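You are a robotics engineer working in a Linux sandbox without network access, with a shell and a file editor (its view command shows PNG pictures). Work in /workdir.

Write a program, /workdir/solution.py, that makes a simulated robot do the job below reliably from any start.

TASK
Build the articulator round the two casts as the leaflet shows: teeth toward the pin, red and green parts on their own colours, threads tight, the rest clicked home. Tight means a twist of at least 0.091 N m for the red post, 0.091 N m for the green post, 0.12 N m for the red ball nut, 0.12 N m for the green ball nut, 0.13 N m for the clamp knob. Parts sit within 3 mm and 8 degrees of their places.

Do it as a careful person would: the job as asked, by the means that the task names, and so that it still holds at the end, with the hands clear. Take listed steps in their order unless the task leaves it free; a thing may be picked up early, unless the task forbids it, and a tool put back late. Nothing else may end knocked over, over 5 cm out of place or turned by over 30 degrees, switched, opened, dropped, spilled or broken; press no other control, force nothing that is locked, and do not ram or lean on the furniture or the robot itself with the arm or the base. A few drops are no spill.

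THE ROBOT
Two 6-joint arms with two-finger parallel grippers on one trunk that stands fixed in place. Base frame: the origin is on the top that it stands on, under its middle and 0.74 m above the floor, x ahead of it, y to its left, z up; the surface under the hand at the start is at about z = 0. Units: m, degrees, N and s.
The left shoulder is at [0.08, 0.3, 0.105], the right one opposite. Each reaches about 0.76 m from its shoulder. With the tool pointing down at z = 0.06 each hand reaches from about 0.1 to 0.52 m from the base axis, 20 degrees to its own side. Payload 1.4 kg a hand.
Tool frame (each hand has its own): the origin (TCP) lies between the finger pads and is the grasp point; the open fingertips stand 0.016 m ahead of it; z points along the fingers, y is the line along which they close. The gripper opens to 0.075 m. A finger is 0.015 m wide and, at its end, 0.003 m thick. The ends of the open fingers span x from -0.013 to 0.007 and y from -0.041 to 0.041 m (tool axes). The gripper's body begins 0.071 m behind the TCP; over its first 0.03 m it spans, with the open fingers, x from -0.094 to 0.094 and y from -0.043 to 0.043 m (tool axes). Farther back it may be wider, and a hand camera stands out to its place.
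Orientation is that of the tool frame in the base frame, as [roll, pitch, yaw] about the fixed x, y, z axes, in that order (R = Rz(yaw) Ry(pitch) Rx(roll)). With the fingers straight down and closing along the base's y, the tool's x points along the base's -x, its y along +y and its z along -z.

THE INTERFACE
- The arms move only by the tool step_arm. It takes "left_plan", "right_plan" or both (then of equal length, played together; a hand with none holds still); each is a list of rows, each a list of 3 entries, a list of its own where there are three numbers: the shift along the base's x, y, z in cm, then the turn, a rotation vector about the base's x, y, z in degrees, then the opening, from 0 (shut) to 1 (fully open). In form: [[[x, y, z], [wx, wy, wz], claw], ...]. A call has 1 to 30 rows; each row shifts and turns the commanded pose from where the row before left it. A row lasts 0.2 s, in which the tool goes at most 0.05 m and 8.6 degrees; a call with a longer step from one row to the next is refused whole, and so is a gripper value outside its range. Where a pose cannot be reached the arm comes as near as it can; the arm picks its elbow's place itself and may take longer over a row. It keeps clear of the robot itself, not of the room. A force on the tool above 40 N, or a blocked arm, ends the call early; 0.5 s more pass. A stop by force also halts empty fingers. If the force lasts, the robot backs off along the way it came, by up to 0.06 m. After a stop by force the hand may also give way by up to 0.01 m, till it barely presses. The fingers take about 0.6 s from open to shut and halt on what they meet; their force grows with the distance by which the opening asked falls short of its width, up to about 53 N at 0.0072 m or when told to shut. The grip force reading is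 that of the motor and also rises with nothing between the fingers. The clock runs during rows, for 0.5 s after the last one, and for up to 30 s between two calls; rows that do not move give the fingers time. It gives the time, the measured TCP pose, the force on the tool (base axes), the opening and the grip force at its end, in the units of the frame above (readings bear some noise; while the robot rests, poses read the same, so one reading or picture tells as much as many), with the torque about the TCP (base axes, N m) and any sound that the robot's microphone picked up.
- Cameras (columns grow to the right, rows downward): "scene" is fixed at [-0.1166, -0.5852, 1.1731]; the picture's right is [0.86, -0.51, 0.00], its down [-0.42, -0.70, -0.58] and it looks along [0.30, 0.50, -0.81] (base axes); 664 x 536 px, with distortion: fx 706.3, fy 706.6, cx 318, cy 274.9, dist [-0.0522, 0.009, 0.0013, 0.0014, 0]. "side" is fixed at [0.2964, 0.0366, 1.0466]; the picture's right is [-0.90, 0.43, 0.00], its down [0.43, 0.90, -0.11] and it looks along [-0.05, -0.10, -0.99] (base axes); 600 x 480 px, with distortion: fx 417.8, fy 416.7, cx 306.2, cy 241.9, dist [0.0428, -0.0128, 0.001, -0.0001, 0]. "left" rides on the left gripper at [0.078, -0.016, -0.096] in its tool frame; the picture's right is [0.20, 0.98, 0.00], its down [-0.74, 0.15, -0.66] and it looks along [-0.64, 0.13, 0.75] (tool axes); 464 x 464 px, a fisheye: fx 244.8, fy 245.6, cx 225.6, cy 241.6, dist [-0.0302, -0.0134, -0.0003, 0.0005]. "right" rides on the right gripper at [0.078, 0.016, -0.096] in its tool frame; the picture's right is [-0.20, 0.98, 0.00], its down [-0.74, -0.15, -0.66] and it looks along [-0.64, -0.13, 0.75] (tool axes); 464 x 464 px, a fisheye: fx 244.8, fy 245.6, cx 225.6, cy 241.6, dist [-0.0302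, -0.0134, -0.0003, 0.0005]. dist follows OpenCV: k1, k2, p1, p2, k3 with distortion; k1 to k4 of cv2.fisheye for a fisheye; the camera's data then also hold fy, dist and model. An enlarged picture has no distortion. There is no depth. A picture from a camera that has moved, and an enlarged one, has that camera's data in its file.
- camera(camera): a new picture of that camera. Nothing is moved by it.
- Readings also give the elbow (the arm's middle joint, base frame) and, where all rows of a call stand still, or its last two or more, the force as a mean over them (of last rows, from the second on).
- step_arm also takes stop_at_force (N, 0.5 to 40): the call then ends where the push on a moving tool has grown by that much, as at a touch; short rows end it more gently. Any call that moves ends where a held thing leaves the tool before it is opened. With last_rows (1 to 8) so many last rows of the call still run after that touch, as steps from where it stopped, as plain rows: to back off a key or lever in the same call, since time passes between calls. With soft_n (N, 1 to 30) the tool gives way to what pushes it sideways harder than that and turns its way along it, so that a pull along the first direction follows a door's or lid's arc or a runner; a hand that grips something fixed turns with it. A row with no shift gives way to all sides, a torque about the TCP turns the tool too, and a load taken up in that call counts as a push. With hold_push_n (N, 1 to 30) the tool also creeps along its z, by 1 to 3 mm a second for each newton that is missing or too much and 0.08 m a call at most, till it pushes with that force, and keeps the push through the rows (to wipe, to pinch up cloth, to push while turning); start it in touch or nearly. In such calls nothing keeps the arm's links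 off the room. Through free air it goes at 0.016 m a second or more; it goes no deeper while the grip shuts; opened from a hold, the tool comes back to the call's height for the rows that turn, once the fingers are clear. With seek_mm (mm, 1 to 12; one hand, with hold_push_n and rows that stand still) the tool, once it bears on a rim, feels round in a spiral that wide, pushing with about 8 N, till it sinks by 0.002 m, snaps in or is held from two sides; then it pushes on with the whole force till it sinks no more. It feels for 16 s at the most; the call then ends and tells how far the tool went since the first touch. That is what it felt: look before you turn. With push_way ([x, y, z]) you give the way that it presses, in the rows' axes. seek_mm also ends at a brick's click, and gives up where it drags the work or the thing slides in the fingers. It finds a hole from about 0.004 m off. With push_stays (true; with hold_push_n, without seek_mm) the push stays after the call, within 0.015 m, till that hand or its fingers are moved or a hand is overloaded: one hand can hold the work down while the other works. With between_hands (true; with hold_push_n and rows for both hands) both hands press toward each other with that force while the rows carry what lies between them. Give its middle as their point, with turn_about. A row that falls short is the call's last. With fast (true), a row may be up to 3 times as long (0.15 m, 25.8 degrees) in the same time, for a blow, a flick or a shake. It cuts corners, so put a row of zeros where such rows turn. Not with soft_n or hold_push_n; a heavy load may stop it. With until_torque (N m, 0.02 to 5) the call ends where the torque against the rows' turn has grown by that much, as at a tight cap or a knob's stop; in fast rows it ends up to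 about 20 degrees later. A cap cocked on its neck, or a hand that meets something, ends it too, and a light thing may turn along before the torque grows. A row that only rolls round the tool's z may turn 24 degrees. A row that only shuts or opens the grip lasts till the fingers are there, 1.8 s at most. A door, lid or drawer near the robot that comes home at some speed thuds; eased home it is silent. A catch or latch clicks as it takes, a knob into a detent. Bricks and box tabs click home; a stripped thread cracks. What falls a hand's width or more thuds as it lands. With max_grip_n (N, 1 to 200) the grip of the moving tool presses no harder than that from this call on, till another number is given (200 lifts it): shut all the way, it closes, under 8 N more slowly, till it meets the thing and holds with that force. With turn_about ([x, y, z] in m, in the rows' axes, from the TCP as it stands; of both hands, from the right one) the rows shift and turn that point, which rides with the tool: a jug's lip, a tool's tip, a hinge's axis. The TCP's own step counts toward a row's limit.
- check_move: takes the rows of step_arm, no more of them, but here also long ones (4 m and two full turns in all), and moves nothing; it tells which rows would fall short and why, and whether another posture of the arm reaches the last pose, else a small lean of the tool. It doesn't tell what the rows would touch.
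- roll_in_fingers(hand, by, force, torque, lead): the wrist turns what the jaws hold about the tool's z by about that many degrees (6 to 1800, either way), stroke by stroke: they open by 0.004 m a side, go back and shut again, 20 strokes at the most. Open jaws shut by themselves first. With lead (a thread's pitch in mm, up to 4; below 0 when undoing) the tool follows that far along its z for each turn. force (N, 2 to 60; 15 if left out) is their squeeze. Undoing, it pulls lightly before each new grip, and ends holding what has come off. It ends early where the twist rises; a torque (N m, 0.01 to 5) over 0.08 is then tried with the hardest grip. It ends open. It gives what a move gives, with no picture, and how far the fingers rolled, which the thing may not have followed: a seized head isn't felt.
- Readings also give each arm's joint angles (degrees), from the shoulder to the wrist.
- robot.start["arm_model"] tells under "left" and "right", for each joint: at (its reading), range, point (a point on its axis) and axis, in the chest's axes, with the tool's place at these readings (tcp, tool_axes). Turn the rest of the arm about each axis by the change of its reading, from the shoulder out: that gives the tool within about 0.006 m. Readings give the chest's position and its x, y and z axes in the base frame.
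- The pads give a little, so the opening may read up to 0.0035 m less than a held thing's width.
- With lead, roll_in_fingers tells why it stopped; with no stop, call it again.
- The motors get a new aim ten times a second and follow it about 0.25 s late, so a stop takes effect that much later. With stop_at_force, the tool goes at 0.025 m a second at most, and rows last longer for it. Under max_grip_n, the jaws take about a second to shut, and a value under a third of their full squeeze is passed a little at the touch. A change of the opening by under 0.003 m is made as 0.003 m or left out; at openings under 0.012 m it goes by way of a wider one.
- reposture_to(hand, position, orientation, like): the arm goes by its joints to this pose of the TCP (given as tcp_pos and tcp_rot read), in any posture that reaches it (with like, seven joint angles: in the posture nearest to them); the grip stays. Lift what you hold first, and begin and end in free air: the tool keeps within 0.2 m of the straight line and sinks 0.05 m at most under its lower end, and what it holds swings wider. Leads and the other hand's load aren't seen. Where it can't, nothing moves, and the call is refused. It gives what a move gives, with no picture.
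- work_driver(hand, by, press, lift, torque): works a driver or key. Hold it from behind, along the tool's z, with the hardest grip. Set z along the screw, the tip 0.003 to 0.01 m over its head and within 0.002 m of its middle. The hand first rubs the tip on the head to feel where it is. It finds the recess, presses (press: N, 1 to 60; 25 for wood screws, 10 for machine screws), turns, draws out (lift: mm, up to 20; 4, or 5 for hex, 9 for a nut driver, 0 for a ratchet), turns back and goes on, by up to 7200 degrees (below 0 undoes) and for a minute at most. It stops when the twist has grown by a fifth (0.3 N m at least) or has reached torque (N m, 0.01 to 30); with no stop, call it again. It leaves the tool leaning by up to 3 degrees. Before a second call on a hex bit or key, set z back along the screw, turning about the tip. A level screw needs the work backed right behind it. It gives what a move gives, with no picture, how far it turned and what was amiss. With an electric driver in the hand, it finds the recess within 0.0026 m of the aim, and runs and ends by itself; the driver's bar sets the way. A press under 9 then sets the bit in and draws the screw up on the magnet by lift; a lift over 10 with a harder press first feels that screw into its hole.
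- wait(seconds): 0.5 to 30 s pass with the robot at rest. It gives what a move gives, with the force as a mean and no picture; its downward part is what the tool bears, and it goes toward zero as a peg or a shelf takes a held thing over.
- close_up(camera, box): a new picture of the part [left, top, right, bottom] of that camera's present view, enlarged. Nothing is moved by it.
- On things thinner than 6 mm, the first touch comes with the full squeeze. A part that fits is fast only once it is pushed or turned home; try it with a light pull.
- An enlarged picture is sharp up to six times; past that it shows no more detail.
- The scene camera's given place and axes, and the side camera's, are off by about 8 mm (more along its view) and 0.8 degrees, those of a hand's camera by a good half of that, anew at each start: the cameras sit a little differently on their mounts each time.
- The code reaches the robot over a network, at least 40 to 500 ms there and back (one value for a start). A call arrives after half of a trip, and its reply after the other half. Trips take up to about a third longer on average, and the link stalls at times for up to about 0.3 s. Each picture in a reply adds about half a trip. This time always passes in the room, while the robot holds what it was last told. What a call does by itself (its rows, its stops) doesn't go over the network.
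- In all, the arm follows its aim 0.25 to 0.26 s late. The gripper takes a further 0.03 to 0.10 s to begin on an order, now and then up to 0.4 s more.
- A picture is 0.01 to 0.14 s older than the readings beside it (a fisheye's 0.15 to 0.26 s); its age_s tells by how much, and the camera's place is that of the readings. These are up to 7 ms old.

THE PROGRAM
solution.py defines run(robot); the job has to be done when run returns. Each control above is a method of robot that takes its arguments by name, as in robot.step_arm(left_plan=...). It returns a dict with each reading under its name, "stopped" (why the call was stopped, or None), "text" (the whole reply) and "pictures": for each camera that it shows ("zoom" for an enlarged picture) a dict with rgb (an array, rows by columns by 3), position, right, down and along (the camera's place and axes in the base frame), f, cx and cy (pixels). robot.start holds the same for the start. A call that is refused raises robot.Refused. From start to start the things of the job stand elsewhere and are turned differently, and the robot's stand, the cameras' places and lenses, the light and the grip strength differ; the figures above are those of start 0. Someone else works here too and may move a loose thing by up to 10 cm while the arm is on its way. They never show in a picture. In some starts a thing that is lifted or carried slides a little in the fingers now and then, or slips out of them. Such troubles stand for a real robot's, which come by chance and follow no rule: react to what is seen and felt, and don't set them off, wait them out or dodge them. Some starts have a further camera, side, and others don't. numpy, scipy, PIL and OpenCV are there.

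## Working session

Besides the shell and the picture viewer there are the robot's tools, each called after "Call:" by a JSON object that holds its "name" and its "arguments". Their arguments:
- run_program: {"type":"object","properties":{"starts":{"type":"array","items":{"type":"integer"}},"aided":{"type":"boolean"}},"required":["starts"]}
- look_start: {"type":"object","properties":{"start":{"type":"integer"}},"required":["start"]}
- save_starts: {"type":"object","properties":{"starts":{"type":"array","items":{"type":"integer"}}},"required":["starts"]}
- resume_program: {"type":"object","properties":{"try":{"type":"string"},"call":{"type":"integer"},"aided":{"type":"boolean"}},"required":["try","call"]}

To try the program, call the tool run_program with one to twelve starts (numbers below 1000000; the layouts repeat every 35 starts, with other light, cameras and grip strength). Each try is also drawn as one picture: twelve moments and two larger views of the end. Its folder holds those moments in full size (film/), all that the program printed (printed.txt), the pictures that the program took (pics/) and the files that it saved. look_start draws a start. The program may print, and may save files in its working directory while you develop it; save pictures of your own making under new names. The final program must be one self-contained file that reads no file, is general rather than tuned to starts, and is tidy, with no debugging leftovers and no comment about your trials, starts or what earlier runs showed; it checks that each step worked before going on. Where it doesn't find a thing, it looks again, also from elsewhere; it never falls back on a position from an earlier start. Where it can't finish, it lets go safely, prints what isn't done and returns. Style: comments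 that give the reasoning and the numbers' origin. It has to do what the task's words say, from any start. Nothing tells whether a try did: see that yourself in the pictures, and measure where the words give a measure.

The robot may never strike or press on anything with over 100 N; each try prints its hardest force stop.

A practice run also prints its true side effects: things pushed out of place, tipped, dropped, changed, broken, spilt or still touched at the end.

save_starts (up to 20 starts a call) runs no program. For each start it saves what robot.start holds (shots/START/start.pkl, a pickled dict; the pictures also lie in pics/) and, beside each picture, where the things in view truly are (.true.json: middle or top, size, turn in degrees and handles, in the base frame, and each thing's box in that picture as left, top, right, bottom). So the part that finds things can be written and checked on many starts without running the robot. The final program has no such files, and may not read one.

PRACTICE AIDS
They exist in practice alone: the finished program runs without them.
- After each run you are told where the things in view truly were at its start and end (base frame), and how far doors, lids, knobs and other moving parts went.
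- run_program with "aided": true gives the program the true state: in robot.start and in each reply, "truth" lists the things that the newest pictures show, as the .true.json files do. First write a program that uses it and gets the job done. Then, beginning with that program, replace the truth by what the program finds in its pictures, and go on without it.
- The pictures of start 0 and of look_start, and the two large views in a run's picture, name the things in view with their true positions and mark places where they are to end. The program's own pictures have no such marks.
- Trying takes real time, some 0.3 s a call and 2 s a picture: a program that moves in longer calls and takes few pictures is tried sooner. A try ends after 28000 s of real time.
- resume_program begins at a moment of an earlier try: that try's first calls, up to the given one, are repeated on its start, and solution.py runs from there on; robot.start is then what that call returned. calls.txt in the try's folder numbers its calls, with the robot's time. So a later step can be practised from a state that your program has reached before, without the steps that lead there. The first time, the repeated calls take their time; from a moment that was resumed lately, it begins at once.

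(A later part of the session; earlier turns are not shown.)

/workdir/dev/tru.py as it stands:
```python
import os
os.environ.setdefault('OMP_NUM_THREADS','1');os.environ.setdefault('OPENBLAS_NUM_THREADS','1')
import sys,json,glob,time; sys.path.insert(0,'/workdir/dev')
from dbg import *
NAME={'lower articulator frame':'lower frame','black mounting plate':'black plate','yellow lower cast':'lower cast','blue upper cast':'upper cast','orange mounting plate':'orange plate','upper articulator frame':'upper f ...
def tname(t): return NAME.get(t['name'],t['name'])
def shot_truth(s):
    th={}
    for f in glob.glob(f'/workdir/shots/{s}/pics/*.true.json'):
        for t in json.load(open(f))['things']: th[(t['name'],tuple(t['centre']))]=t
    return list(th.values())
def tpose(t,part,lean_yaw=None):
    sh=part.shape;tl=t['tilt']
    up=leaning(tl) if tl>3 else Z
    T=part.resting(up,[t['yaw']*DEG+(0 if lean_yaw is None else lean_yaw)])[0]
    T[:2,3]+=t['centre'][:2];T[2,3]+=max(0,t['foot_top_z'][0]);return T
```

```bash
cd /workdir; cat src/74_fit*
```

```text
# ======================================================================================
# Fitting parts to the articulator. A peg's chamfer forgives 1.3 mm, and one camera is less sure than
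# that along its line of sight, so the idle hand watches from the side.
# ======================================================================================

SEATED = 2.6 * MM                                       # the task allows 3 mm
CLICK_FORCES = 6 * np.arange(1, 7)                      # N: the task's push fits take up to about 25
PITCH = 1 * MM                                          # a post takes four turns for its 4 mm
PAD_FRICTION = 0.46                                     # from the torque at which a gripped post slips
RUNNING_GRIP = 14                                       # N: twice what turns a free thread without slip
SLIPPING_TWIST = 0.5                                    # N m: a firm grip gives way here, and spares the thread
IDLE_TWIST, TWIST_MARGIN = 0.2, 0.08                    # N m: the most that friction feigns, and twice its noise
FIRM_STROKE = 40 * DEG


def seat_of(part):
    return part.on.T @ inv(part.on.seat) @ part.seat


def height_of(part):
    return part.T[2, 3] - seat_of(part)[2, 3]


def off_centre(part):
    return np.linalg.norm((part.T - seat_of(part))[:2, 3])


def on_pegs(part):
    return (part.on.home and off_centre(part) < 2.5 * MM and part.T[2, 2] > 0.98
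            and -3 * MM < height_of(part) < part.stages[-1] - 1 * MM)


def turns_left(part):
    return part.thread / PITCH * 2 * math.pi - part.turned


class Fitter(Hands):
    def see_seat(self, part, *cameras):
        """Looks at a part and at the articulator round its seat. Tells how often each was found."""
        self.bench.start_afresh()
        self.belief.loosen(part, 0.6 * SLIDE if isinstance(part.parent, Wrist) else np.repeat([1.5 * MM, 1 * DEG], 3))
        found = []
        for camera in cameras:
            seat = seat_of(part)[:3, 3]
            points = np.vstack([apply(part.T, part.shape.hull).clip(seat - 0.07, seat + 0.07),
                                part.T[:3, 3] + square_around(0.025), seat + square_around(0.035) - 0.02 * Z])
            found.append(self.see(camera, [self.bench.assembly([part]), [part]], points))
        return np.sum(found, 0)[::-1]

    def see_mounted(self, arm, part):
        self.bench.start_afresh()
        self.bench.settle(part, height_of(part))
        points = np.vstack([apply(part.T, part.shape.hull), seat_of(part)[:3, 3] + square_around(0.03)])
        return self.see(arm.camera, [self.bench.assembly([part]) + [part]], points)[0]

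    def see_articulator(self, camera, screw=None):
        """A wide look, for when the camera has just come or the frame may have been pushed, or have been
        dragged clockwise round a screw. Tells whether it was found."""
        bench, frame = self.bench, self.bench.frame
        before, pivot = frame.value, (screw or frame).T[:3, 3]

        def share_at(turn):
            frame.value = pose(pivot, rot(Z * turn * DEG)) @ shifted(before, -pivot)
            found, count = fit(self.belief, view, bench.assembly(), bench.bodies(), rounds=2).sum(0)
            self.belief.reject()
            return found / (count + 5) - 0.001 * abs(turn)
        for attempt in range(1 if screw else 0, 3):
            bench.allow_for_nudge(frame)
            view = bench.look(camera, np.vstack([apply(part.T, part.shape.hull) for part in bench.assembly()]), 0.015)
            if view is None:
                break
            least = FOUND + 0.02 if attempt else SURE
            if attempt:
                share_at(max((0, 6, -6, -12, -18, -24, -30)[:7 if screw else 4], key=share_at))
            if (bench.observe(view, bench.assembly(), least, rounds=2) or 0) >= least:
                return True
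            frame.value = before
            if attempt:
                bench.doubt_camera(camera)
        return False

    def need_articulator(self, *cameras):
        """No hand goes down to the articulator, and nothing is judged by it, unless it has been seen."""
        if not any(self.see_articulator(camera) for camera in cameras):
            self.bench.frame.score = 0.0
            raise Setback("the articulator is not where it was")

    def witnesses(self, arm, part, drop=0.0):
        """Brings the other hand to watch a part, out of the way of this one as it goes down by drop and
        up again. Returns the cameras that there are to watch with."""
        other, sight = arm.partner, unit(part.T[:3, 3] - arm.camera.T[:3, 3])
        later = [inverse_leaning(arm.side, shifted(arm.wrist.T, Z * rise)) for rise in (-drop, -drop / 2, 0, 0.04)]
        later = np.vstack([spheres(q) for q in later for spheres in (arm.spheres, arm.ends)])
        for twisted in (False, False, True, True):
            path = plan_viewpoint(self.bench, other, part, sight, later, twisted)
            if path is None:
                continue
            self.go(other, path)
            other.relax()
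            if self.see_articulator(other.camera) and self.see_seat(part, other.camera).all():
                return [other.camera, arm.camera]
            other.shunned.append(other.wrist.q)
        return [other.camera, arm.camera, *self.bench.fixed]

    def mate(self, move, part):
        """Brings a held part down over its pegs as far as it goes, and leaves it there. Returns the cameras."""
        arm = move.arm

        def goal(height, offset=0.0):
            return shifted(twin_near(part, seat_of(part), move.place @ part.value), Z * height + offset) @ inv(part.value)

        def watch():
            if not self.see_seat(part, *cameras)[1]:
                self.need_articulator(*cameras)
        # A guide pin that has been taken up again is still in its sleeve.
        entered = off_centre(part) < 0.012 and 0 < height_of(part) < part.travel - 0.02
        if not entered:
            self.travel(arm, inverse_leaning(arm.side, goal(part.travel + 0.025)))
            self.see_load(arm)
            self.need_articulator(arm.camera, *self.bench.fixed)
            self.descend(arm, goal(part.travel + 0.012))
        cameras = self.witnesses(arm, part, height_of(part))
        watch()
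        clicks, part.offered = arm.clicks, True
        for stage in part.stages[int(entered):]:
            # Twice where the pictures say, and then round about that place.
            for offset in at_height(np.vstack([np.zeros((2, 2)), circle(1.3 * MM, 5)]), 0):
                angle = self.close_in(arm, lambda: goal(stage, offset), part.value[:3, 3], watch, 0.45 * MM,
                                      0.0 if part.spins == ROUND else 0.7 * part.shape.radius)
                foot = part.T[:3, 3]
                arm.sink(angle - min(stage - part.thread, 7 * MM) / arm.point_jacobian(foot)[2, 1], arm.bias_for(foot, -3 * Z))
                self.check_load(arm)
                watch()
                if arm.clicks > clicks or height_of(part) < stage - 1.5 * MM and off_centre(part) < 5 * MM:
                    break
                self.rise(arm, 0.008)
                self.see_load(arm)
            else:
                raise Setback(f"the {part.name} does not go on")
        if part.stages[-1] > 0.03:
            self.lower_plumb(arm, part, goal, watch)
        elif part.stages[-1] - part.thread > 10 * MM:
            self.go(arm, arm.line_to(goal(part.thread)), speed=0.004, push=(part.T[:3, 3], -2 * Z))
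        if not (part.thread or part.loose) and arm.wrist.T[2, 2] < -math.cos(20 * DEG):
            self.press(arm, part.T[:3, 3], CLICK_FORCES[:4], clicks)    # any harder, and it slides in the fingers
        arm.ease_off()
        self.let_go(arm, self.bench.frame)
        self.withdraw(arm, part)
        part.clicked = arm.clicks > clicks
        return cameras

    def lower_plumb(self, arm, part, goal, watch):
        """The guide pin can lean by 4 degrees in its sleeve, and its point skids if it is pressed on the
        table. So it goes down in steps, till it is seen to hang true just over the table."""
        for height in [0.06, 0.035] + [0.014, 0.003] * 4:
            if height < height_of(part) or height == 0.014:
                self.go(arm, arm.line_to(goal(height)), speed=0.006)
                watch()
            if height == 0.003 and off_centre(part) < 1.8 * MM:
                return

    @staticmethod
    def press(arm, point, forces, clicks):
        """Pushes straight down at a point, harder and harder till more than so many clicks have been heard."""
        start, second = arm.wrist.reading, np.eye(6)[1]
        for force in forces:
            aim = np.where(second, arm.wrist.reading + arm.lag(second), start + arm.resting_lead())
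            aim += arm.bias_for(point, -force * Z)
            if arm.clicks > clicks or not arm.send([(aim + inverse(arm.side, arm.aim)) / 2, aim, aim]):
                break

    def check_seat(self, arm, part, highest, cameras=None):
        """Makes sure that a part sits on its pegs, no higher than that over its seat. If it does not seem
        to, it is looked at from elsewhere too before it counts as lying loose."""
        for attempt in range(4):
            if attempt == 2 or cameras is None:
                cameras = self.witnesses(arm, part)
            seen, framed = self.see_seat(part, *cameras)
            if seen and framed and on_pegs(part) and height_of(part) < highest:
                return self.bench.settle(part, max(height_of(part), 0))
            if not framed:
                self.need_articulator(*cameras)
            self.belief.loosen(part, np.repeat([3 * MM, 6 * DEG], 3))
        self.belief.hand_over(part, None)
        raise Setback(f"the {part.name} does not sit on its pegs")

    def push_home(self, part, gripping):
        """Presses a part down till it clicks. Returns the arm."""
        arm, push, opening = plan_push(self.bench, part, gripping)
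        arm.opening, push = opening, inv(seat_of(part)) @ part.T @ push
        self.travel(arm, self.above(arm, part, seat_of(part) @ push))
        self.need_articulator(arm.camera, *self.bench.fixed)
        angle = self.close_in(arm, lambda: seat_of(part) @ push, TIP, lambda: self.see_mounted(arm, part), 0.8 * MM, 0.0)
        clicks, top = arm.clicks, apply(part.T, part.shape.high[2] * Z)
        if opening:
            arm.creep(angle * np.eye(6)[1])
            arm.set_grip(0, max_grip_n=200)
        else:
            arm.sink(angle - 2 * MM / arm.point_jacobian(top)[2, 1], arm.bias_for(top, -3 * Z))
        self.press(arm, top, CLICK_FORCES, clicks)
        arm.ease_off()
        arm.set_grip(opening)
        part.clicked = arm.clicks > clicks
        self.withdraw(arm, part)
        return arm

    def stroke(self, arm, part, width, angle, push=0, limit=None):
        """Turns a part clockwise with one grip. A firm stroke also pushes, which keeps the frame from
        turning along, and reads the twist till it has twice been over a limit. Returns these readings."""
        opening, axis, twists = arm.opening, seat_of(part)[:3, 3], []
        arm.set_grip(0, max_grip_n=SLIPPING_TWIST / (PAD_FRICTION * width) if push else RUNNING_GRIP)
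        if abs(arm.width - width) > PAD_GIVE:
            arm.set_grip(opening)
            raise Setback(f"the fingers have missed the {part.name}")
        turns = np.linspace(0, angle, 2 + int(angle / (5.1 * DEG)))
        tools = pose(axis - np.outer(turns / (2 * math.pi), Z * PITCH), rot(np.outer(-turns, Z))) @ shifted(arm.wrist.T, -axis)
        path = inverse(arm.side, tools)
        last = max(1, np.cumprod(arm.room(path) > -1 * DEG).sum() - 1)
        if push:
            for last in range(1, last + 1):
                arm.follow(path[last - 1:last + 1], speed=0.012, push=(axis, -push * Z))
                # The torque that is reported takes in the friction of the big joints, and the wind-up of
                # joint 6 takes in any sideways push; their mean is good to 0.04 N m.
                wind_up = (arm.lead() - arm.bias_for(axis, -push * Z))[5]
                twists.append((arm.torque[2] + STIFFNESS[5] * wind_up) / 2)
                if np.greater(twists, limit).sum() == 2:
                    break
        else:
            arm.follow(path[:last + 1], push=(axis, 0 * Z))
        part.turned += turns[last] + difference(tools[last], arm.wrist.T)[5]
        arm.ease_off()
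        arm.set_grip(opening)
        self.bench.settle(part, max(turns_left(part), 0) / (2 * math.pi) * PITCH)
        return np.sort(twists)

    def tighten(self, part):
        """Screws a part down in strokes: a light grip runs it nearly home by the count of its turns, and a
        firm one goes on till the twist has risen by more than the task asks in two strokes on end."""
        frame = self.bench.frame
        arm, width, tools = plan_strokes(self.bench, part, seat_of(part))
        sweep = shifted(tools, -seat_of(part)[:3, 3])
        # With the fingers in the arm's plane, the friction of joints 2 and 3 does not show as a twist.
        middle = np.abs(inverse(arm.side, tools[:max(1, len(tools) - 8)])[:, 5] + FIRM_STROKE / 2).argmin()

        def tool(number):
            return shifted(sweep[number], seat_of(part)[:3, 3] + Z * max(turns_left(part), 0) / (2 * math.pi) * PITCH)

        def swing_to(number):
            """Goes round the part with open fingers, and looks to set them right again. A fast swing may
            sag by 5 mm, so it is made higher, or a fingertip would catch on what lies under the part."""
            path = inverse(arm.side, shifted(tool(slice(None)), Z * 4.5 * MM))
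            now = np.abs(path[:, 5] - arm.wrist.q[5]).argmin()
            self.go(arm, path[np.linspace(now, number, 2 + abs(number - now)).round().astype(int)], speed=0.12, fast=True)
            self.see_mounted(arm, part)
            align(number)

        def align(number):
            """Set too low, the fingers would grip what lies under the part as well."""
            for _ in range(4):
                here = apply(arm.wrist.T, TIP)
                step = apply(tool(number), TIP) - here
                if np.linalg.norm(step[:2]) > 0.012:
                    raise Setback(f"the fingers are no longer round the {part.name}")
                if np.linalg.norm(step[:2]) < 1.5 * MM and -2.5 * MM < step[2] < 1.5 * MM:
                    return
                arm.creep(arm.fine_turns(here, step + 0.5 * MM * Z, 0) * (1, 1, 1, 1, 1, 0))
        arm.opening = float(opening_for(width + SWEEP_PLAY))
        self.travel(arm, self.above(arm, part, tool(middle)))
        self.need_articulator(arm.camera, *self.bench.fixed)
        arm.creep(self.close_in(arm, lambda: tool(middle), TIP, lambda: self.see_mounted(arm, part), 1 * MM, 0.0) * np.eye(6)[1])
        align(middle)
        push, hard = 12, 0
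        idle = min(np.median(self.stroke(arm, part, width, FIRM_STROKE, push, 2 * IDLE_TWIST)), IDLE_TWIST)
        for _ in range(60):
            if turns_left(part) > 30 * DEG:
                swing_to(0)
                self.stroke(arm, part, width, min(turns_left(part) - 20 * DEG, (len(sweep) - 1) * 5 * DEG))
        for _ in range(20):                             # two whole turns, in case the light grip has slipped
            swing_to(middle)
            heading, enough = yaw_of(frame.T), idle + part.twist + TWIST_MARGIN
            twists = self.stroke(arm, part, width, FIRM_STROKE, push, enough)
            if twists[-1] > enough - TWIST_MARGIN:
                self.see_articulator(arm.camera, part)
            # Where the frame turns along the thread is at its end, and only a harder push gives more twist.
            dragged = wrapped(heading - yaw_of(frame.T)) > 8 * DEG
            push = min(push + 4 * dragged, 20)
            hard = hard + 1 if twists[-2:][0] > enough - 0.7 * TWIST_MARGIN * dragged else 0
            if hard == 2:
                self.withdraw(arm, part)
                frame.score *= self.see_articulator(arm.camera, part)
                return
        raise Setback(f"the {part.name} does not get tight")
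```

```bash
cd /workdir; cat src/80_job*; cat dev/sol_har.py; cat dev/har.py 2>/dev/null | head -120
```

```text
# ======================================================================================
# The job.
# ======================================================================================

ATTEMPTS = 10


def vantage(arm, point):
    """A posture high over the bench, from which the hand's camera looks down at a point."""
    way = point - ARM_BASE[arm.side]
    return drawn_up((math.atan2(way[1], way[0]), 0, 0, 0, 0, 0), np.interp(np.hypot(*way[:2]), (0.2, 0.45), (-32, 15)), 83)


class Job(Fitter):
    def __init__(self, robot):
        super().__init__(Bench(robot))
        self.move = None                                # the one that was begun last

    def look_over(self, camera, tile, parts=None, thorough=False):
        view = self.bench.look(camera, np.vstack([tile + square_around(TILE - 0.01), tile + 0.1 * Z]))
        if view is not None:
            self.bench.recheck(view)
            self.bench.search(view, tile, parts or self.bench.missing(), thorough)

    def survey(self):
        bench = self.bench
        for arm in bench.arms:
            tips = [(FINGER_FRONT * MM, way * (arm.width / 2 + out), z) for way in (-1, 1)
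                    for out, z in ((0, 0.016), (0.016, -0.035))]
            self.see(arm.camera, [arm.fingers], apply(arm.wrist.T, tips))
            arm.follow(joint_line(arm.wrist.q, drawn_up(arm.wrist.q, 15, 83), arm.parking))
        tiles = sorted(TILES, key=lambda tile: np.hypot(1.5 * (tile[0] - 0.3), tile[1]))
        for camera in bench.fixed[::-1]:
            bench.glimpse(camera)
            for tile in tiles:
                if camera.sees(tile):
                    self.look_over(camera, tile)
        for arm in bench.arms:
            own = [tile for tile in TILES if tile[1] * ARM_BASE[arm.side][1] > 0
                   and np.linalg.norm((tile - ARM_BASE[arm.side])[:2]) > 0.12]
            for tile in sorted(own, key=lambda tile: -vantage(arm, tile)[0] * ARM_BASE[arm.side][1]):
                arm.follow(joint_line(arm.wrist.q, vantage(arm, tile)))
                self.look_over(arm.camera, tile)
                bench.glimpse(arm.camera)
            arm.follow(joint_line(arm.wrist.q, arm.parking))
        bench.turn_rack()
        bench.room.carve(bench.located())
        for part in bench.located():
            part.score *= not bench.room.on_leaflet(part.T)
        bench.frame.home = True

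    def find(self, part):
        """Seeks a part that is not where it was: nearby first, and in its usual ways of lying first. The
        more finds have come to nothing, the better a match must be to cut the search short."""
        bench, part.best_score = self.bench, 0.0
        near, enough = part.T[:3, 3].clip(TILES[0], TILES[-1]), SURE + 0.07 * max(len(part.duds) - 1, 0)
        tiles = [near] + sorted(TILES, key=lambda tile: np.linalg.norm(tile - near))
        for count, thorough, least in ((5, False, enough), (7, True, LIKELY if len(part.duds) < 2 else enough),
                                       (len(tiles), False, SURE), (len(tiles), True, LIKELY)):
            for tile in tiles[:count]:
                arm = bench.arms[int(tile[1] < 0)]
                if np.linalg.norm((tile - ARM_BASE[arm.side])[:2]) < 0.15:
                    arm = arm.partner
                self.travel(arm, vantage(arm, tile))
                for camera in [arm.camera, *bench.fixed]:
                    if part.score < enough and camera.sees(tile):
                        self.look_over(camera, tile, [part], thorough)
                if part.score >= enough:
                    break
            part.score = max(part.score, part.best_score - 0.07)
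            if part.score >= least:
                bench.reconsider(arm.camera, part)
                return bench.room.forget([part])
        raise Setback(f"the {part.name} is nowhere to be seen")

    def find_articulator(self):
        """What has been built so far hides the lower frame, so it is sought as one thing."""
        bench, shape = self.bench, Shape()
        for part in bench.assembly():
            shape.include(part.shape, part.seat[:3, 3])
        whole = Part("articulator", shape.finish(), BLUE, (0, 0, 0))
        whole.value = bench.frame.value
        self.find(whole)
        bench.frame.value, bench.frame.score = whole.value, whole.score
        self.belief.add(bench.frame, free_spread(whole.T, 5 * MM, 0.5 * MM))
        bench.room.forget(bench.assembly())

    def find_at_seat(self, part):
        """A part that was lost over its seat may well have dropped into place."""
        bench, part.offered = self.bench, False
        arm = bench.arms[int(bench.frame.T[1, 3] < 0)]
        self.travel(arm, vantage(arm, part.on.T[:3, 3]))
        self.need_articulator(arm.camera, *bench.fixed)
        for camera in [arm.camera, *bench.fixed]:
            seat = shifted(seat_of(part), Z * part.thread)
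            view = bench.look(camera, apply(seat, part.shape.hull), 0.015)
            score, T = trial(view, part, seat, bench.bodies([part])) if view else (0.0, seat)
            if score > LIKELY and np.linalg.norm((T - seat)[:2, 3]) < 5 * MM:
                part.score = score
                return bench.settle(part, part.thread)

    def carry(self, part, seat):
        """Picks a part up, and sets it down again unless the hold suits its seat. Tells whether a hold is
        possible at all."""
        move = plan_move(self.bench, part, seat)
        if move is not None:
            self.move = move
            if self.approach(move, part):
                self.pick(move, part)
                if not move.final:
                    self.set_down(move, part)
        return move is not None

    def fetch(self, part, early=False):
        """Gets a part into a hold that suits its seat, first clearing away what lies on or against it.
        If it is early for that, the part is only seen to lie where it can be taken later."""
        bench = self.bench
        for _ in range(12):
            if part.score < LIKELY:
                self.find(part)
            if early and not gets_hemmed_in(bench, part):
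                return
            riders = bench.touching(bench.frame, -3 * MM * Z, 0) + bench.touching(part, -3 * MM * Z, 0)
            if (any(self.carry(other, None) for other in riders if other is not part)
                    or self.carry(part, None if early else seat_of(part))):
                if self.move.arm.load is part:
                    return
            elif part.cramped < 2 or not any(self.carry(other, None) for other in bench.touching(part, 0, 0.03)):
                if part.cramped == 3:
                    part.score *= early                 # perhaps it does not lie as it seemed to
                    part.duds.append(part.T[:3, 3])
                    raise Setback(f"no hand can take the {part.name}")
                part.cramped += 1
                bench.room.give_way(part.T[:3, 3])
        raise Setback(f"the {part.name} cannot be brought into a hold that suits")

    def make_room(self):
        """Moves parts that lie close to the lower frame while the hands can still reach across it."""
        for part in self.bench.parts[3:]:
            if part.score >= LIKELY and np.linalg.norm((part.T - self.bench.frame.T)[:2, 3]) < 0.25:
                try:
                    self.fetch(part, early=True)
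                except Exception:                       # it is tried again when its turn has come
                    self.finish()
        self.finish()

    def install(self, part):
        bench, cameras = self.bench, None
        if bench.frame.score < LIKELY:
            self.find_articulator()
        if part.offered and part.score < LIKELY:
            self.find_at_seat(part)
        if part.parent is not bench.frame:
            if not isinstance(part.parent, Wrist):
                self.fetch(part)
            cameras = self.mate(self.move, part)
        arm = self.move.arm
        # A click is proof enough, and so is a part that the fingers have felt at its seat in two strokes.
        if not (part.clicked or part.turned > 1.5 * FIRM_STROKE):
            self.check_seat(arm, part, SEATED if part.loose else part.travel, cameras)
        self.park(arm.partner)
        if part.thread:
            self.tighten(part)
        elif not part.loose:
            # A tall part tips under a fingertip and jams, so it is first pressed with the fingers round it.
            for gripping in (part.shape.high[2] > 0.02, False, True, False):
                arm = arm if part.clicked else self.push_home(part, gripping)
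            if not part.clicked:                        # till it has clicked, it stands over 1 mm too high
                self.check_seat(arm, part, 0.6 * MM)
                self.park(arm.partner)
        bench.settle(part)
        part.home = True

    def clear_hands(self, keep=None):
        """Gets the hands away from whatever they are at, and empties them of all but one part."""
        bench = self.bench
        for arm in bench.arms:
            arm.relax()
            if arm.load is not None and on_pegs(arm.load):
                self.let_go(arm, bench.frame)
            # Whatever the fingers are round, or have put a part into, straight up is the way out.
            for _ in range(3):
                if bench.moving_clearances(arm, arm.wrist.q[None])[0, 0] < 0.012:
                    with contextlib.suppress(Setback):
                        self.rise(arm, 0.025)
        for arm in sorted(bench.arms, key=lambda arm: bool(self.move and arm is self.move.arm)):
            if arm.load not in (None, keep):
                self.set_down(plan_putting_down(bench, arm), arm.load)
            if arm.load is None:
                self.park(arm)

    def persist(self, part):
        for arm in self.bench.arms:
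            arm.shunned.clear()
        for attempt in range(ATTEMPTS):
            try:
                if attempt:
                    self.clear_hands(keep=part if attempt % 2 and self.move and self.move.final else None)
                return self.install(part)
            except Exception as setback:                # also a refused call, or a fit that has no solution
                print(f"{part.name}, attempt {attempt + 1}: {setback}")
                self.belief.reject()
                for arm in self.bench.arms:             # so that it is done in another way the next time
                    if np.abs(arm.wrist.q - arm.parking).max() > 20 * DEG:
                        arm.shunned.append(arm.wrist.q)
        raise Setback(f"the {part.name} could not be fitted")

    def finish(self):
        for _ in range(4):
            self.belief.reject()
                return self.clear_hands()


def run(robot):
    job = Job(robot)
    try:
        job.survey()
        job.make_room()
        for part in job.bench.parts[1:]:
            job.persist(part)
    except Exception as setback:
        print("Given up:", setback)
    job.finish()
    left = [part.name for part in job.bench.parts[1:] if not part.home]
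    print("Not done: " + ", ".join(left) if left else "The articulator is built.")
import sys; sys.path.insert(0,'/workdir/dev')
from har import *
def run(robot):
    run_parts(begin(robot), 99, attempts=6, room=True)
from tru import *
import zlib,traceback,functools
G=dict(robot=None,calls=0,clock=0,n=0,log=None,truth={},depth=0,pics=True)
def log(*a):
    G['log'].write('%6.1f %s%s\n'%(G['clock'],' '*G['depth'],' '.join(str(x) for x in a)));G['log'].flush()
def f1(v): return '['+' '.join('%.1f'%x for x in np.ravel(v))+']'
class Proxy:
    def __getstate__(s): return {}
    def __setstate__(s,d): pass
    def __getattr__(s,n):
        if n.startswith('__'): raise AttributeError(n)
        a=getattr(G['robot'],n)
        if n in('start','Refused'): return a
        def call(**k):
            G['calls']+=1;r=a(**k)
            G['clock']=r.get('clock',G['clock']) or G['clock']
            if n=='close_up': G['piccall']=G['calls']
            if 'truth' in r: G['last_truth']=r['truth']
            if n not in('close_up','camera','check_move'):
              for l in r['text'].split('\n'):
                if l.strip() and not any(l.startswith(x) for x in('clock','left_','right_','chest')) and 'joints allow' not in l and 'stops so far' not in l: log('>>',l[:300])
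            return r
        return call
def true_all():
    out={}
    for c in('scene','side','left','right'):
        if c in G['robot'].start['pictures'] or G.get('resumed'):
            try: r=Proxy().camera(camera=c)
            except Exception: continue
            for t in r.get('truth',[]): out[(t['name'],tuple(np.round(t['centre'],2)))]=t
            if G.get('quick',True) and c=='side': break
    return list(out.values())
def true_rel(name):
    if not G['aided']: return
    th=true_all();F=[t for t in th if tname(t)=='lower frame']
    if not F: return
    F=F[0];sh=G['job'].bench.frame.shape;T=pose(F['centre'],rot(Z*F['yaw']*DEG))@pose(-sh.middle);T[2,3]=0
    for t in th:
        if tname(t)==name: log('TRUE',name,'rel',f1(apply(inv(T),t['centre'])/MM),'yaw %.0f tilt %.0f'%(wrapped((t['yaw']-F['yaw'])*DEG)/DEG,t['tilt']),'z',f1(np.array(t['foot_top_z'])/MM),'frame',f1(np.array(F['centre'][:2])/MM),F['yaw'])
def wrap(cls,name,before=None,after=None):
    f=getattr(cls,name)
    @functools.wraps(f)
    def g(*a,**k):
        if before:
            m=before(*a,**k)
            if m is not None: log(name,m)
        G['depth']+=1
        try: r=f(*a,**k)
        finally: G['depth']-=1
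        if after:
            m=after(r,*a,**k)
            if m is not None: log(name,'=',m)
        return r
    setattr(cls,name,g)
def nm(b): return getattr(b,'name','finger')
def st(a): return 'p%s F%s Mz%.2f w%.1f'%(f1(a.wrist.T[:3,3]/MM),f1(a.force),a.torque[2],a.width/MM)
def install_logging():
    obs=Bench.observe
    def observe(s,view,group,*a,**k):
        B=[b.T for b in group];C=view.T;rej=s.belief.reject;acc=s.belief.accept;info={}
        def note(ok):
            info['su']=s.belief.surprise();info['d']=difference(inv(view.T)@group[0].T,inv(C)@B[0]);info['ok']=ok
            if G['pics'] and (G.get('phase')!='survey'):
                G['n']+=1
                with open('obs.pkl','ab') as f: pickle.dump((G['n'],G.get('piccall'),view.camera.name,view.camera.neutral,view.T,[(nm(b),b.T) for b in group],B,[(nm(b),b.T) for b in s.bodies() if b not in group],view.focal,view.centre,view.blockers),f)
                cv2.imwrite('ov/%04d.jpg'%G['n'],overlay(view,group,s.bodies(),1,'%d %s %s'%(G['n'],nm(group[0]),'' if ok else 'REJ')),[1,88])
        s.belief.reject=lambda:(note(False),rej());s.belief.accept=lambda:(note(True),acc())
        try: r=obs(s,view,group,*a,**k)
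        finally: del s.belief.reject,s.belief.accept
        if G.get('phase')!='survey': log('see#%d'%G['n'],view.camera.name[:2],nm(group[0]),'-' if r is None else '%.2f'%r,'su%.1f'%info['su'],'d%s %.1f'%(f1(C[:3,:3]@info['d'][:3]/MM),np.linalg.norm(info['d'][3:])/DEG),'' if info['ok'] else 'REJ')
        return r
    Bench.observe=observe
    wrap(Bench,'admit',before=lambda s,v,p,T,sc:'%s %s %.2f at %s'%(v.camera.name,p.name,sc,f1(apply(T,p.shape.middle)/MM)))
    pm=core.plan_move
    def plan_move(b,p,*a,**k):
        t=time.process_time();m=pm(b,p,*a,**k)
        log('plan',p.name,'NONE' if m is None else '%s final=%s tilt %.0f>%.0f take%s q%s>%s'%(m.arm.side,m.final,angle_between((p.T@m.take)[:3,2],-Z)/DEG,angle_between(m.place[:3,2],-Z)/DEG,f1(apply(m.take,TIP)/MM),(inverse(m.arm.side,p.T@m.take)/DEG).round().astype(int),(inverse(m.arm.side,m.place)/DEG).round().astype(int)),'%.1fs'%(time.process_time()-t));return m
    core.plan_move=plan_move
    wrap(Hands,'travel',after=lambda r,s,a,q:'%s %s'%(a.side,st(a)))
    wrap(Hands,'close_in',after=lambda r,s,a,goal,pt,*x:'J2 %.2f rest %s tilt %.1f %s'%(r/DEG,f1((apply(goal(),pt)-apply(a.wrist.T,pt)-a.point_jacobian(apply(a.wrist.T,pt))[:3,1]*r)/MM),np.linalg.norm(difference(goal(),a.wrist.T)[3:5])/DEG,st(a)))
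    wrap(Arm,'would_pass',after=lambda r,a,q,w:'%s %s %s'%(r,a.side,(q[-1]/DEG).round().astype(int)))
    wrap(Arm,'creep',after=lambda r,a,t:f1(t/DEG))
    wrap(Arm,'sink',after=lambda r,a,*x,**k:st(a))
    def seat(r,s,p,*c):
        d=np.sqrt(np.diag(s.belief.doubt(p,p.on,p.T[:3,3])))[:3]
        return '%s h %.1f off %s sd %s tilt %.1f'%(r,height_of(p)/MM,f1((p.T[:2,3]-seat_of(p)[:2,3])/MM),f1(d/MM),angle_between(p.T[:3,2],Z)/DEG)
    wrap(Fitter,'see_seat',after=seat)
    wrap(Fitter,'witnesses',after=lambda r,s,a,p,*x:'%s eye %s q%s'%([c.name for c in r],f1((r[0].T[:3,3]-p.T[:3,3])/MM),(a.partner.wrist.q/DEG).round().astype(int)))
    wrap(Fitter,'see_articulator',after=lambda r,s,c,p=None:'%s %s yaw %.1f'%(c.name,r,yaw_of(s.bench.frame.T)/DEG))
    for n in('pick','set_down'): wrap(Hands,n,before=lambda s,m,p:p.name)
    wrap(Fitter,'mate',before=lambda s,m,p:p.name)
    wrap(Job,'clear_hands',before=lambda s,**k:traceback.format_exc()[-700:] if sys.exc_info()[1] else '')
    wrap(Arm,'set_grip',after=lambda r,a,o,**k:'w%.1f F%.0f'%(a.width/MM,a.reply[a.side+'_grip_force']) if k.get('max_grip_n',0)>20 else None)
    ra=Arm.regain_aim
    def regain(a):
        r0,t0,ld=a.wrist.reading,G['clock'],a.lead();ra(a)
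        if np.abs(a.wrist.reading-r0).max()>0.25*DEG or G['clock']-t0>1.6 or np.abs(a.lead()).max()>0.5*DEG: log('regain',a.side,'moved',f1((a.wrist.reading-r0)/DEG),'lead was',f1(ld/DEG),'now',f1(a.lead()/DEG),'%.1fs'%(G['clock']-t0))
    Arm.regain_aim=regain
    wrap(Room,'give_way',before=lambda s,p:f1(p/MM))
    wrap(Job,'find_at_seat',after=lambda r,s,p:'%s %.2f'%(p.name,p.score))
    wrap(Job,'find',before=lambda s,p:p.name)
    wrap(Fitter,'push_home',before=lambda s,p,g:'%s %s'%(p.name,g),after=lambda r,s,p,g:'click %s'%p.clicked)
    wrap(Fitter,'tighten',before=lambda s,p:p.name,after=lambda r,s,p:'turned %.0f'%(p.turned/DEG))
    wrap(Fitter,'check_seat',before=lambda s,a,p,*x:true_rel(p.name),after=lambda r,s,a,p,*x:'h %.1f'%(height_of(p)/MM))
    wrap(Job,'install',after=lambda r,s,p:true_rel(p.name))
    wrap(Arm,'follow',after=lambda r,a,*x,**k:st(a) if not r else None)
    wrap(Fitter,'stroke',after=lambda r,s,a,p,w,an,push=0,lim=0:'%.0f left %.0f push %d lim %.2f %s'%(an/DEG,turns_left(p)/DEG,push,lim,' '.join('%.2f'%x for x in r)))
    wrap(Arm,'send',after=lambda r,a,aims,**k:st(a) if G.get('verbose') or sys._getframe(2).f_code.co_name=='press' else None)
    snd=Arm.send
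    def send(a,aims,**k):
        b=a.wrist.reading;r=snd(a,aims,**k)
        with open('sends.pkl','ab') as f: pickle.dump((G['clock'],a.side,sys._getframe(1).f_code.co_name,sys._getframe(2).f_code.co_name,a.load is not None,b,np.array(aims),a.wrist.reading,r,a.force,a.torque),f)
        return r
    Arm.send=send
def checkpoint(job,tag):
    g,job.bench.room.glimpses=job.bench.room.glimpses,[]
    open('ck_%s.pkl'%tag,'wb').write(zlib.compress(pickle.dumps((job,G['calls'],G['n'])),1));job.bench.room.glimpses=g
    log('CHECKPOINT',tag,'call',G['calls'],'cpu %.0f'%time.process_time())
def check_survey(job,fix):
    B=job.bench;th=G['start_truth'] if G['aided'] else []
```

```bash
cd /workdir; cat dev/ed.py; head -c 1500 runs/039_start86/calls.txt; ls runs/039_start86 | head -30; for f in src/*; do echo "== $f: head: $(head -c 6 $f | xxd -p) tail: $(tail -c 6 $f | xxd -p)"; done
```

```text
def sub(f,a,b):
    f='/workdir/'+(f if '/' in f else [x for x in __import__('glob').glob('src/%s*'%f,root_dir='/workdir')][0])
    s=open(f).read();assert s.count(a)==1,(f,s.count(a),a);open(f,'w').write(s.replace(a,b))
def between(f,a,b,new):
    f='/workdir/'+(f if '/' in f else [x for x in __import__('glob').glob('src/%s*'%f,root_dir='/workdir')][0])
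    s=open(f).read();assert s.count(a)==1,(f,s.count(a),a);i=s.index(a);j=s.index(b,i+1) if b else len(s);open(f,'w').write(s[:i]+new+s[j:])
1 0.7 s close_up
2 5.8 s step_arm
3 5.9 s close_up
4 11.0 s step_arm
5 11.1 s camera
6 11.3 s close_up
7 13.3 s close_up
8 15.1 s close_up
9 18.1 s close_up
10 19.9 s close_up
11 20.9 s close_up
12 21.9 s close_up
13 22.6 s close_up
14 23.4 s close_up
15 24.5 s close_up
16 25.6 s close_up
17 26.1 s close_up
18 26.5 s close_up
19 27.4 s close_up
20 27.9 s close_up
21 28.4 s close_up
22 29.1 s close_up
23 29.6 s close_up
24 30.2 s close_up
25 30.7 s close_up
26 30.9 s close_up
27 31.7 s close_up
28 32.5 s close_up
29 32.9 s close_up
30 33.3 s camera
31 33.5 s close_up
32 34.0 s close_up
33 34.6 s close_up
34 35.4 s close_up
35 36.1 s close_up
36 36.6 s close_up
37 37.1 s close_up
38 37.3 s close_up
39 37.5 s close_up
40 38.0 s close_up
41 38.7 s close_up
42 38.9 s close_up
43 39.2 s close_up
44 39.6 s close_up
45 40.0 s close_up
46 40.1 s close_up
47 40.2 s close_up
48 40.8 s close_up
49 41.1 s close_up
50 41.5 s close_up
51 41.8 s close_up
52 42.1 s close_up
53 42.6 s close_up
54 42.9 s close_up
55 43.3 s close_up
56 43.6 s close_up
57 44.0 s close_up
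58 44.1 s close_up
59 46.8 s step_arm
60 46.8 s close_up
61 47.0 s camera
62 49.0 s step_arm
63 49.1 s close_up
64 49.2 s camera
65 51.7 s step_arm
66 51.8 s close_up
67 52.2 s camera
68 54.7 s step_arm
69 54.8 s close_up
70 55.1 s camera
71 57.8 s step_arm
72 57.8 s close_up
73 58.0 s camera
74 60.6 s step_arm
75 60.7 s close_up
76 60.8 s camera
77 63.1 s step_arm
78 63.2 s close_up
79 63.3 s camera
80 65.6 s step_arm
81 65.7 s calls.txt
ck_14.pkl
ck_15.pkl
ck_16.pkl
film
film.png
log.txt
obs.pkl
ov
pics
printed.txt
sends.pkl
solution.py
== src/00_head.py: head:  tail: 
== src/10_geom.py: head:  tail: 
== src/20_kin.py: head:  tail: 
== src/22_hand.py: head:  tail: 
== src/30_shape.py: head:  tail: 
== src/32_parts.py: head:  tail: 
== src/36_belief.py: head:  tail: 
== src/38_kit.py: head:  tail: 
== src/40_view.py: head:  tail: 
== src/44_camera.py: head:  tail: 
== src/50_arm.py: head:  tail: 
== src/60_find.py: head:  tail: 
== src/62_room.py: head:  tail: 
== src/64_bench.py: head:  tail: 
== src/66_plan.py: head:  tail: 
== src/70_hands.py: head:  tail: 
== src/74_fit.py: head:  tail: 
== src/80_job.py: head:  tail: bash: xxd: command not found
bash: xxd: command not found
bash: xxd: command not found
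bash: xxd: command not found
bash: xxd: command not found
bash: xxd: command not found
bash: xxd: command not found
bash: xxd: command not found
bash: xxd: command not found
bash: xxd: command not found
bash: xxd: command not found
bash: xxd: command not found
bash: xxd: command not found
bash: xxd: command not found
bash: xxd: command not found
bash: xxd: command not found
bash: xxd: command not found
bash: xxd: command not found
bash: xxd: command not found
bash: xxd: command not found
bash: xxd: command not found
bash: xxd: command not found
bash: xxd: command not found
bash: xxd: command not found
bash: xxd: command not found
bash: xxd: command not found
bash: xxd: command not found
bash: xxd: command not found
bash: xxd: command not found
bash: xxd: command not found
bash: xxd: command not found
bash: xxd: command not found
bash: xxd: command not found
bash: xxd: command not found
bash: xxd: command not found
bash: xxd: command not found
```

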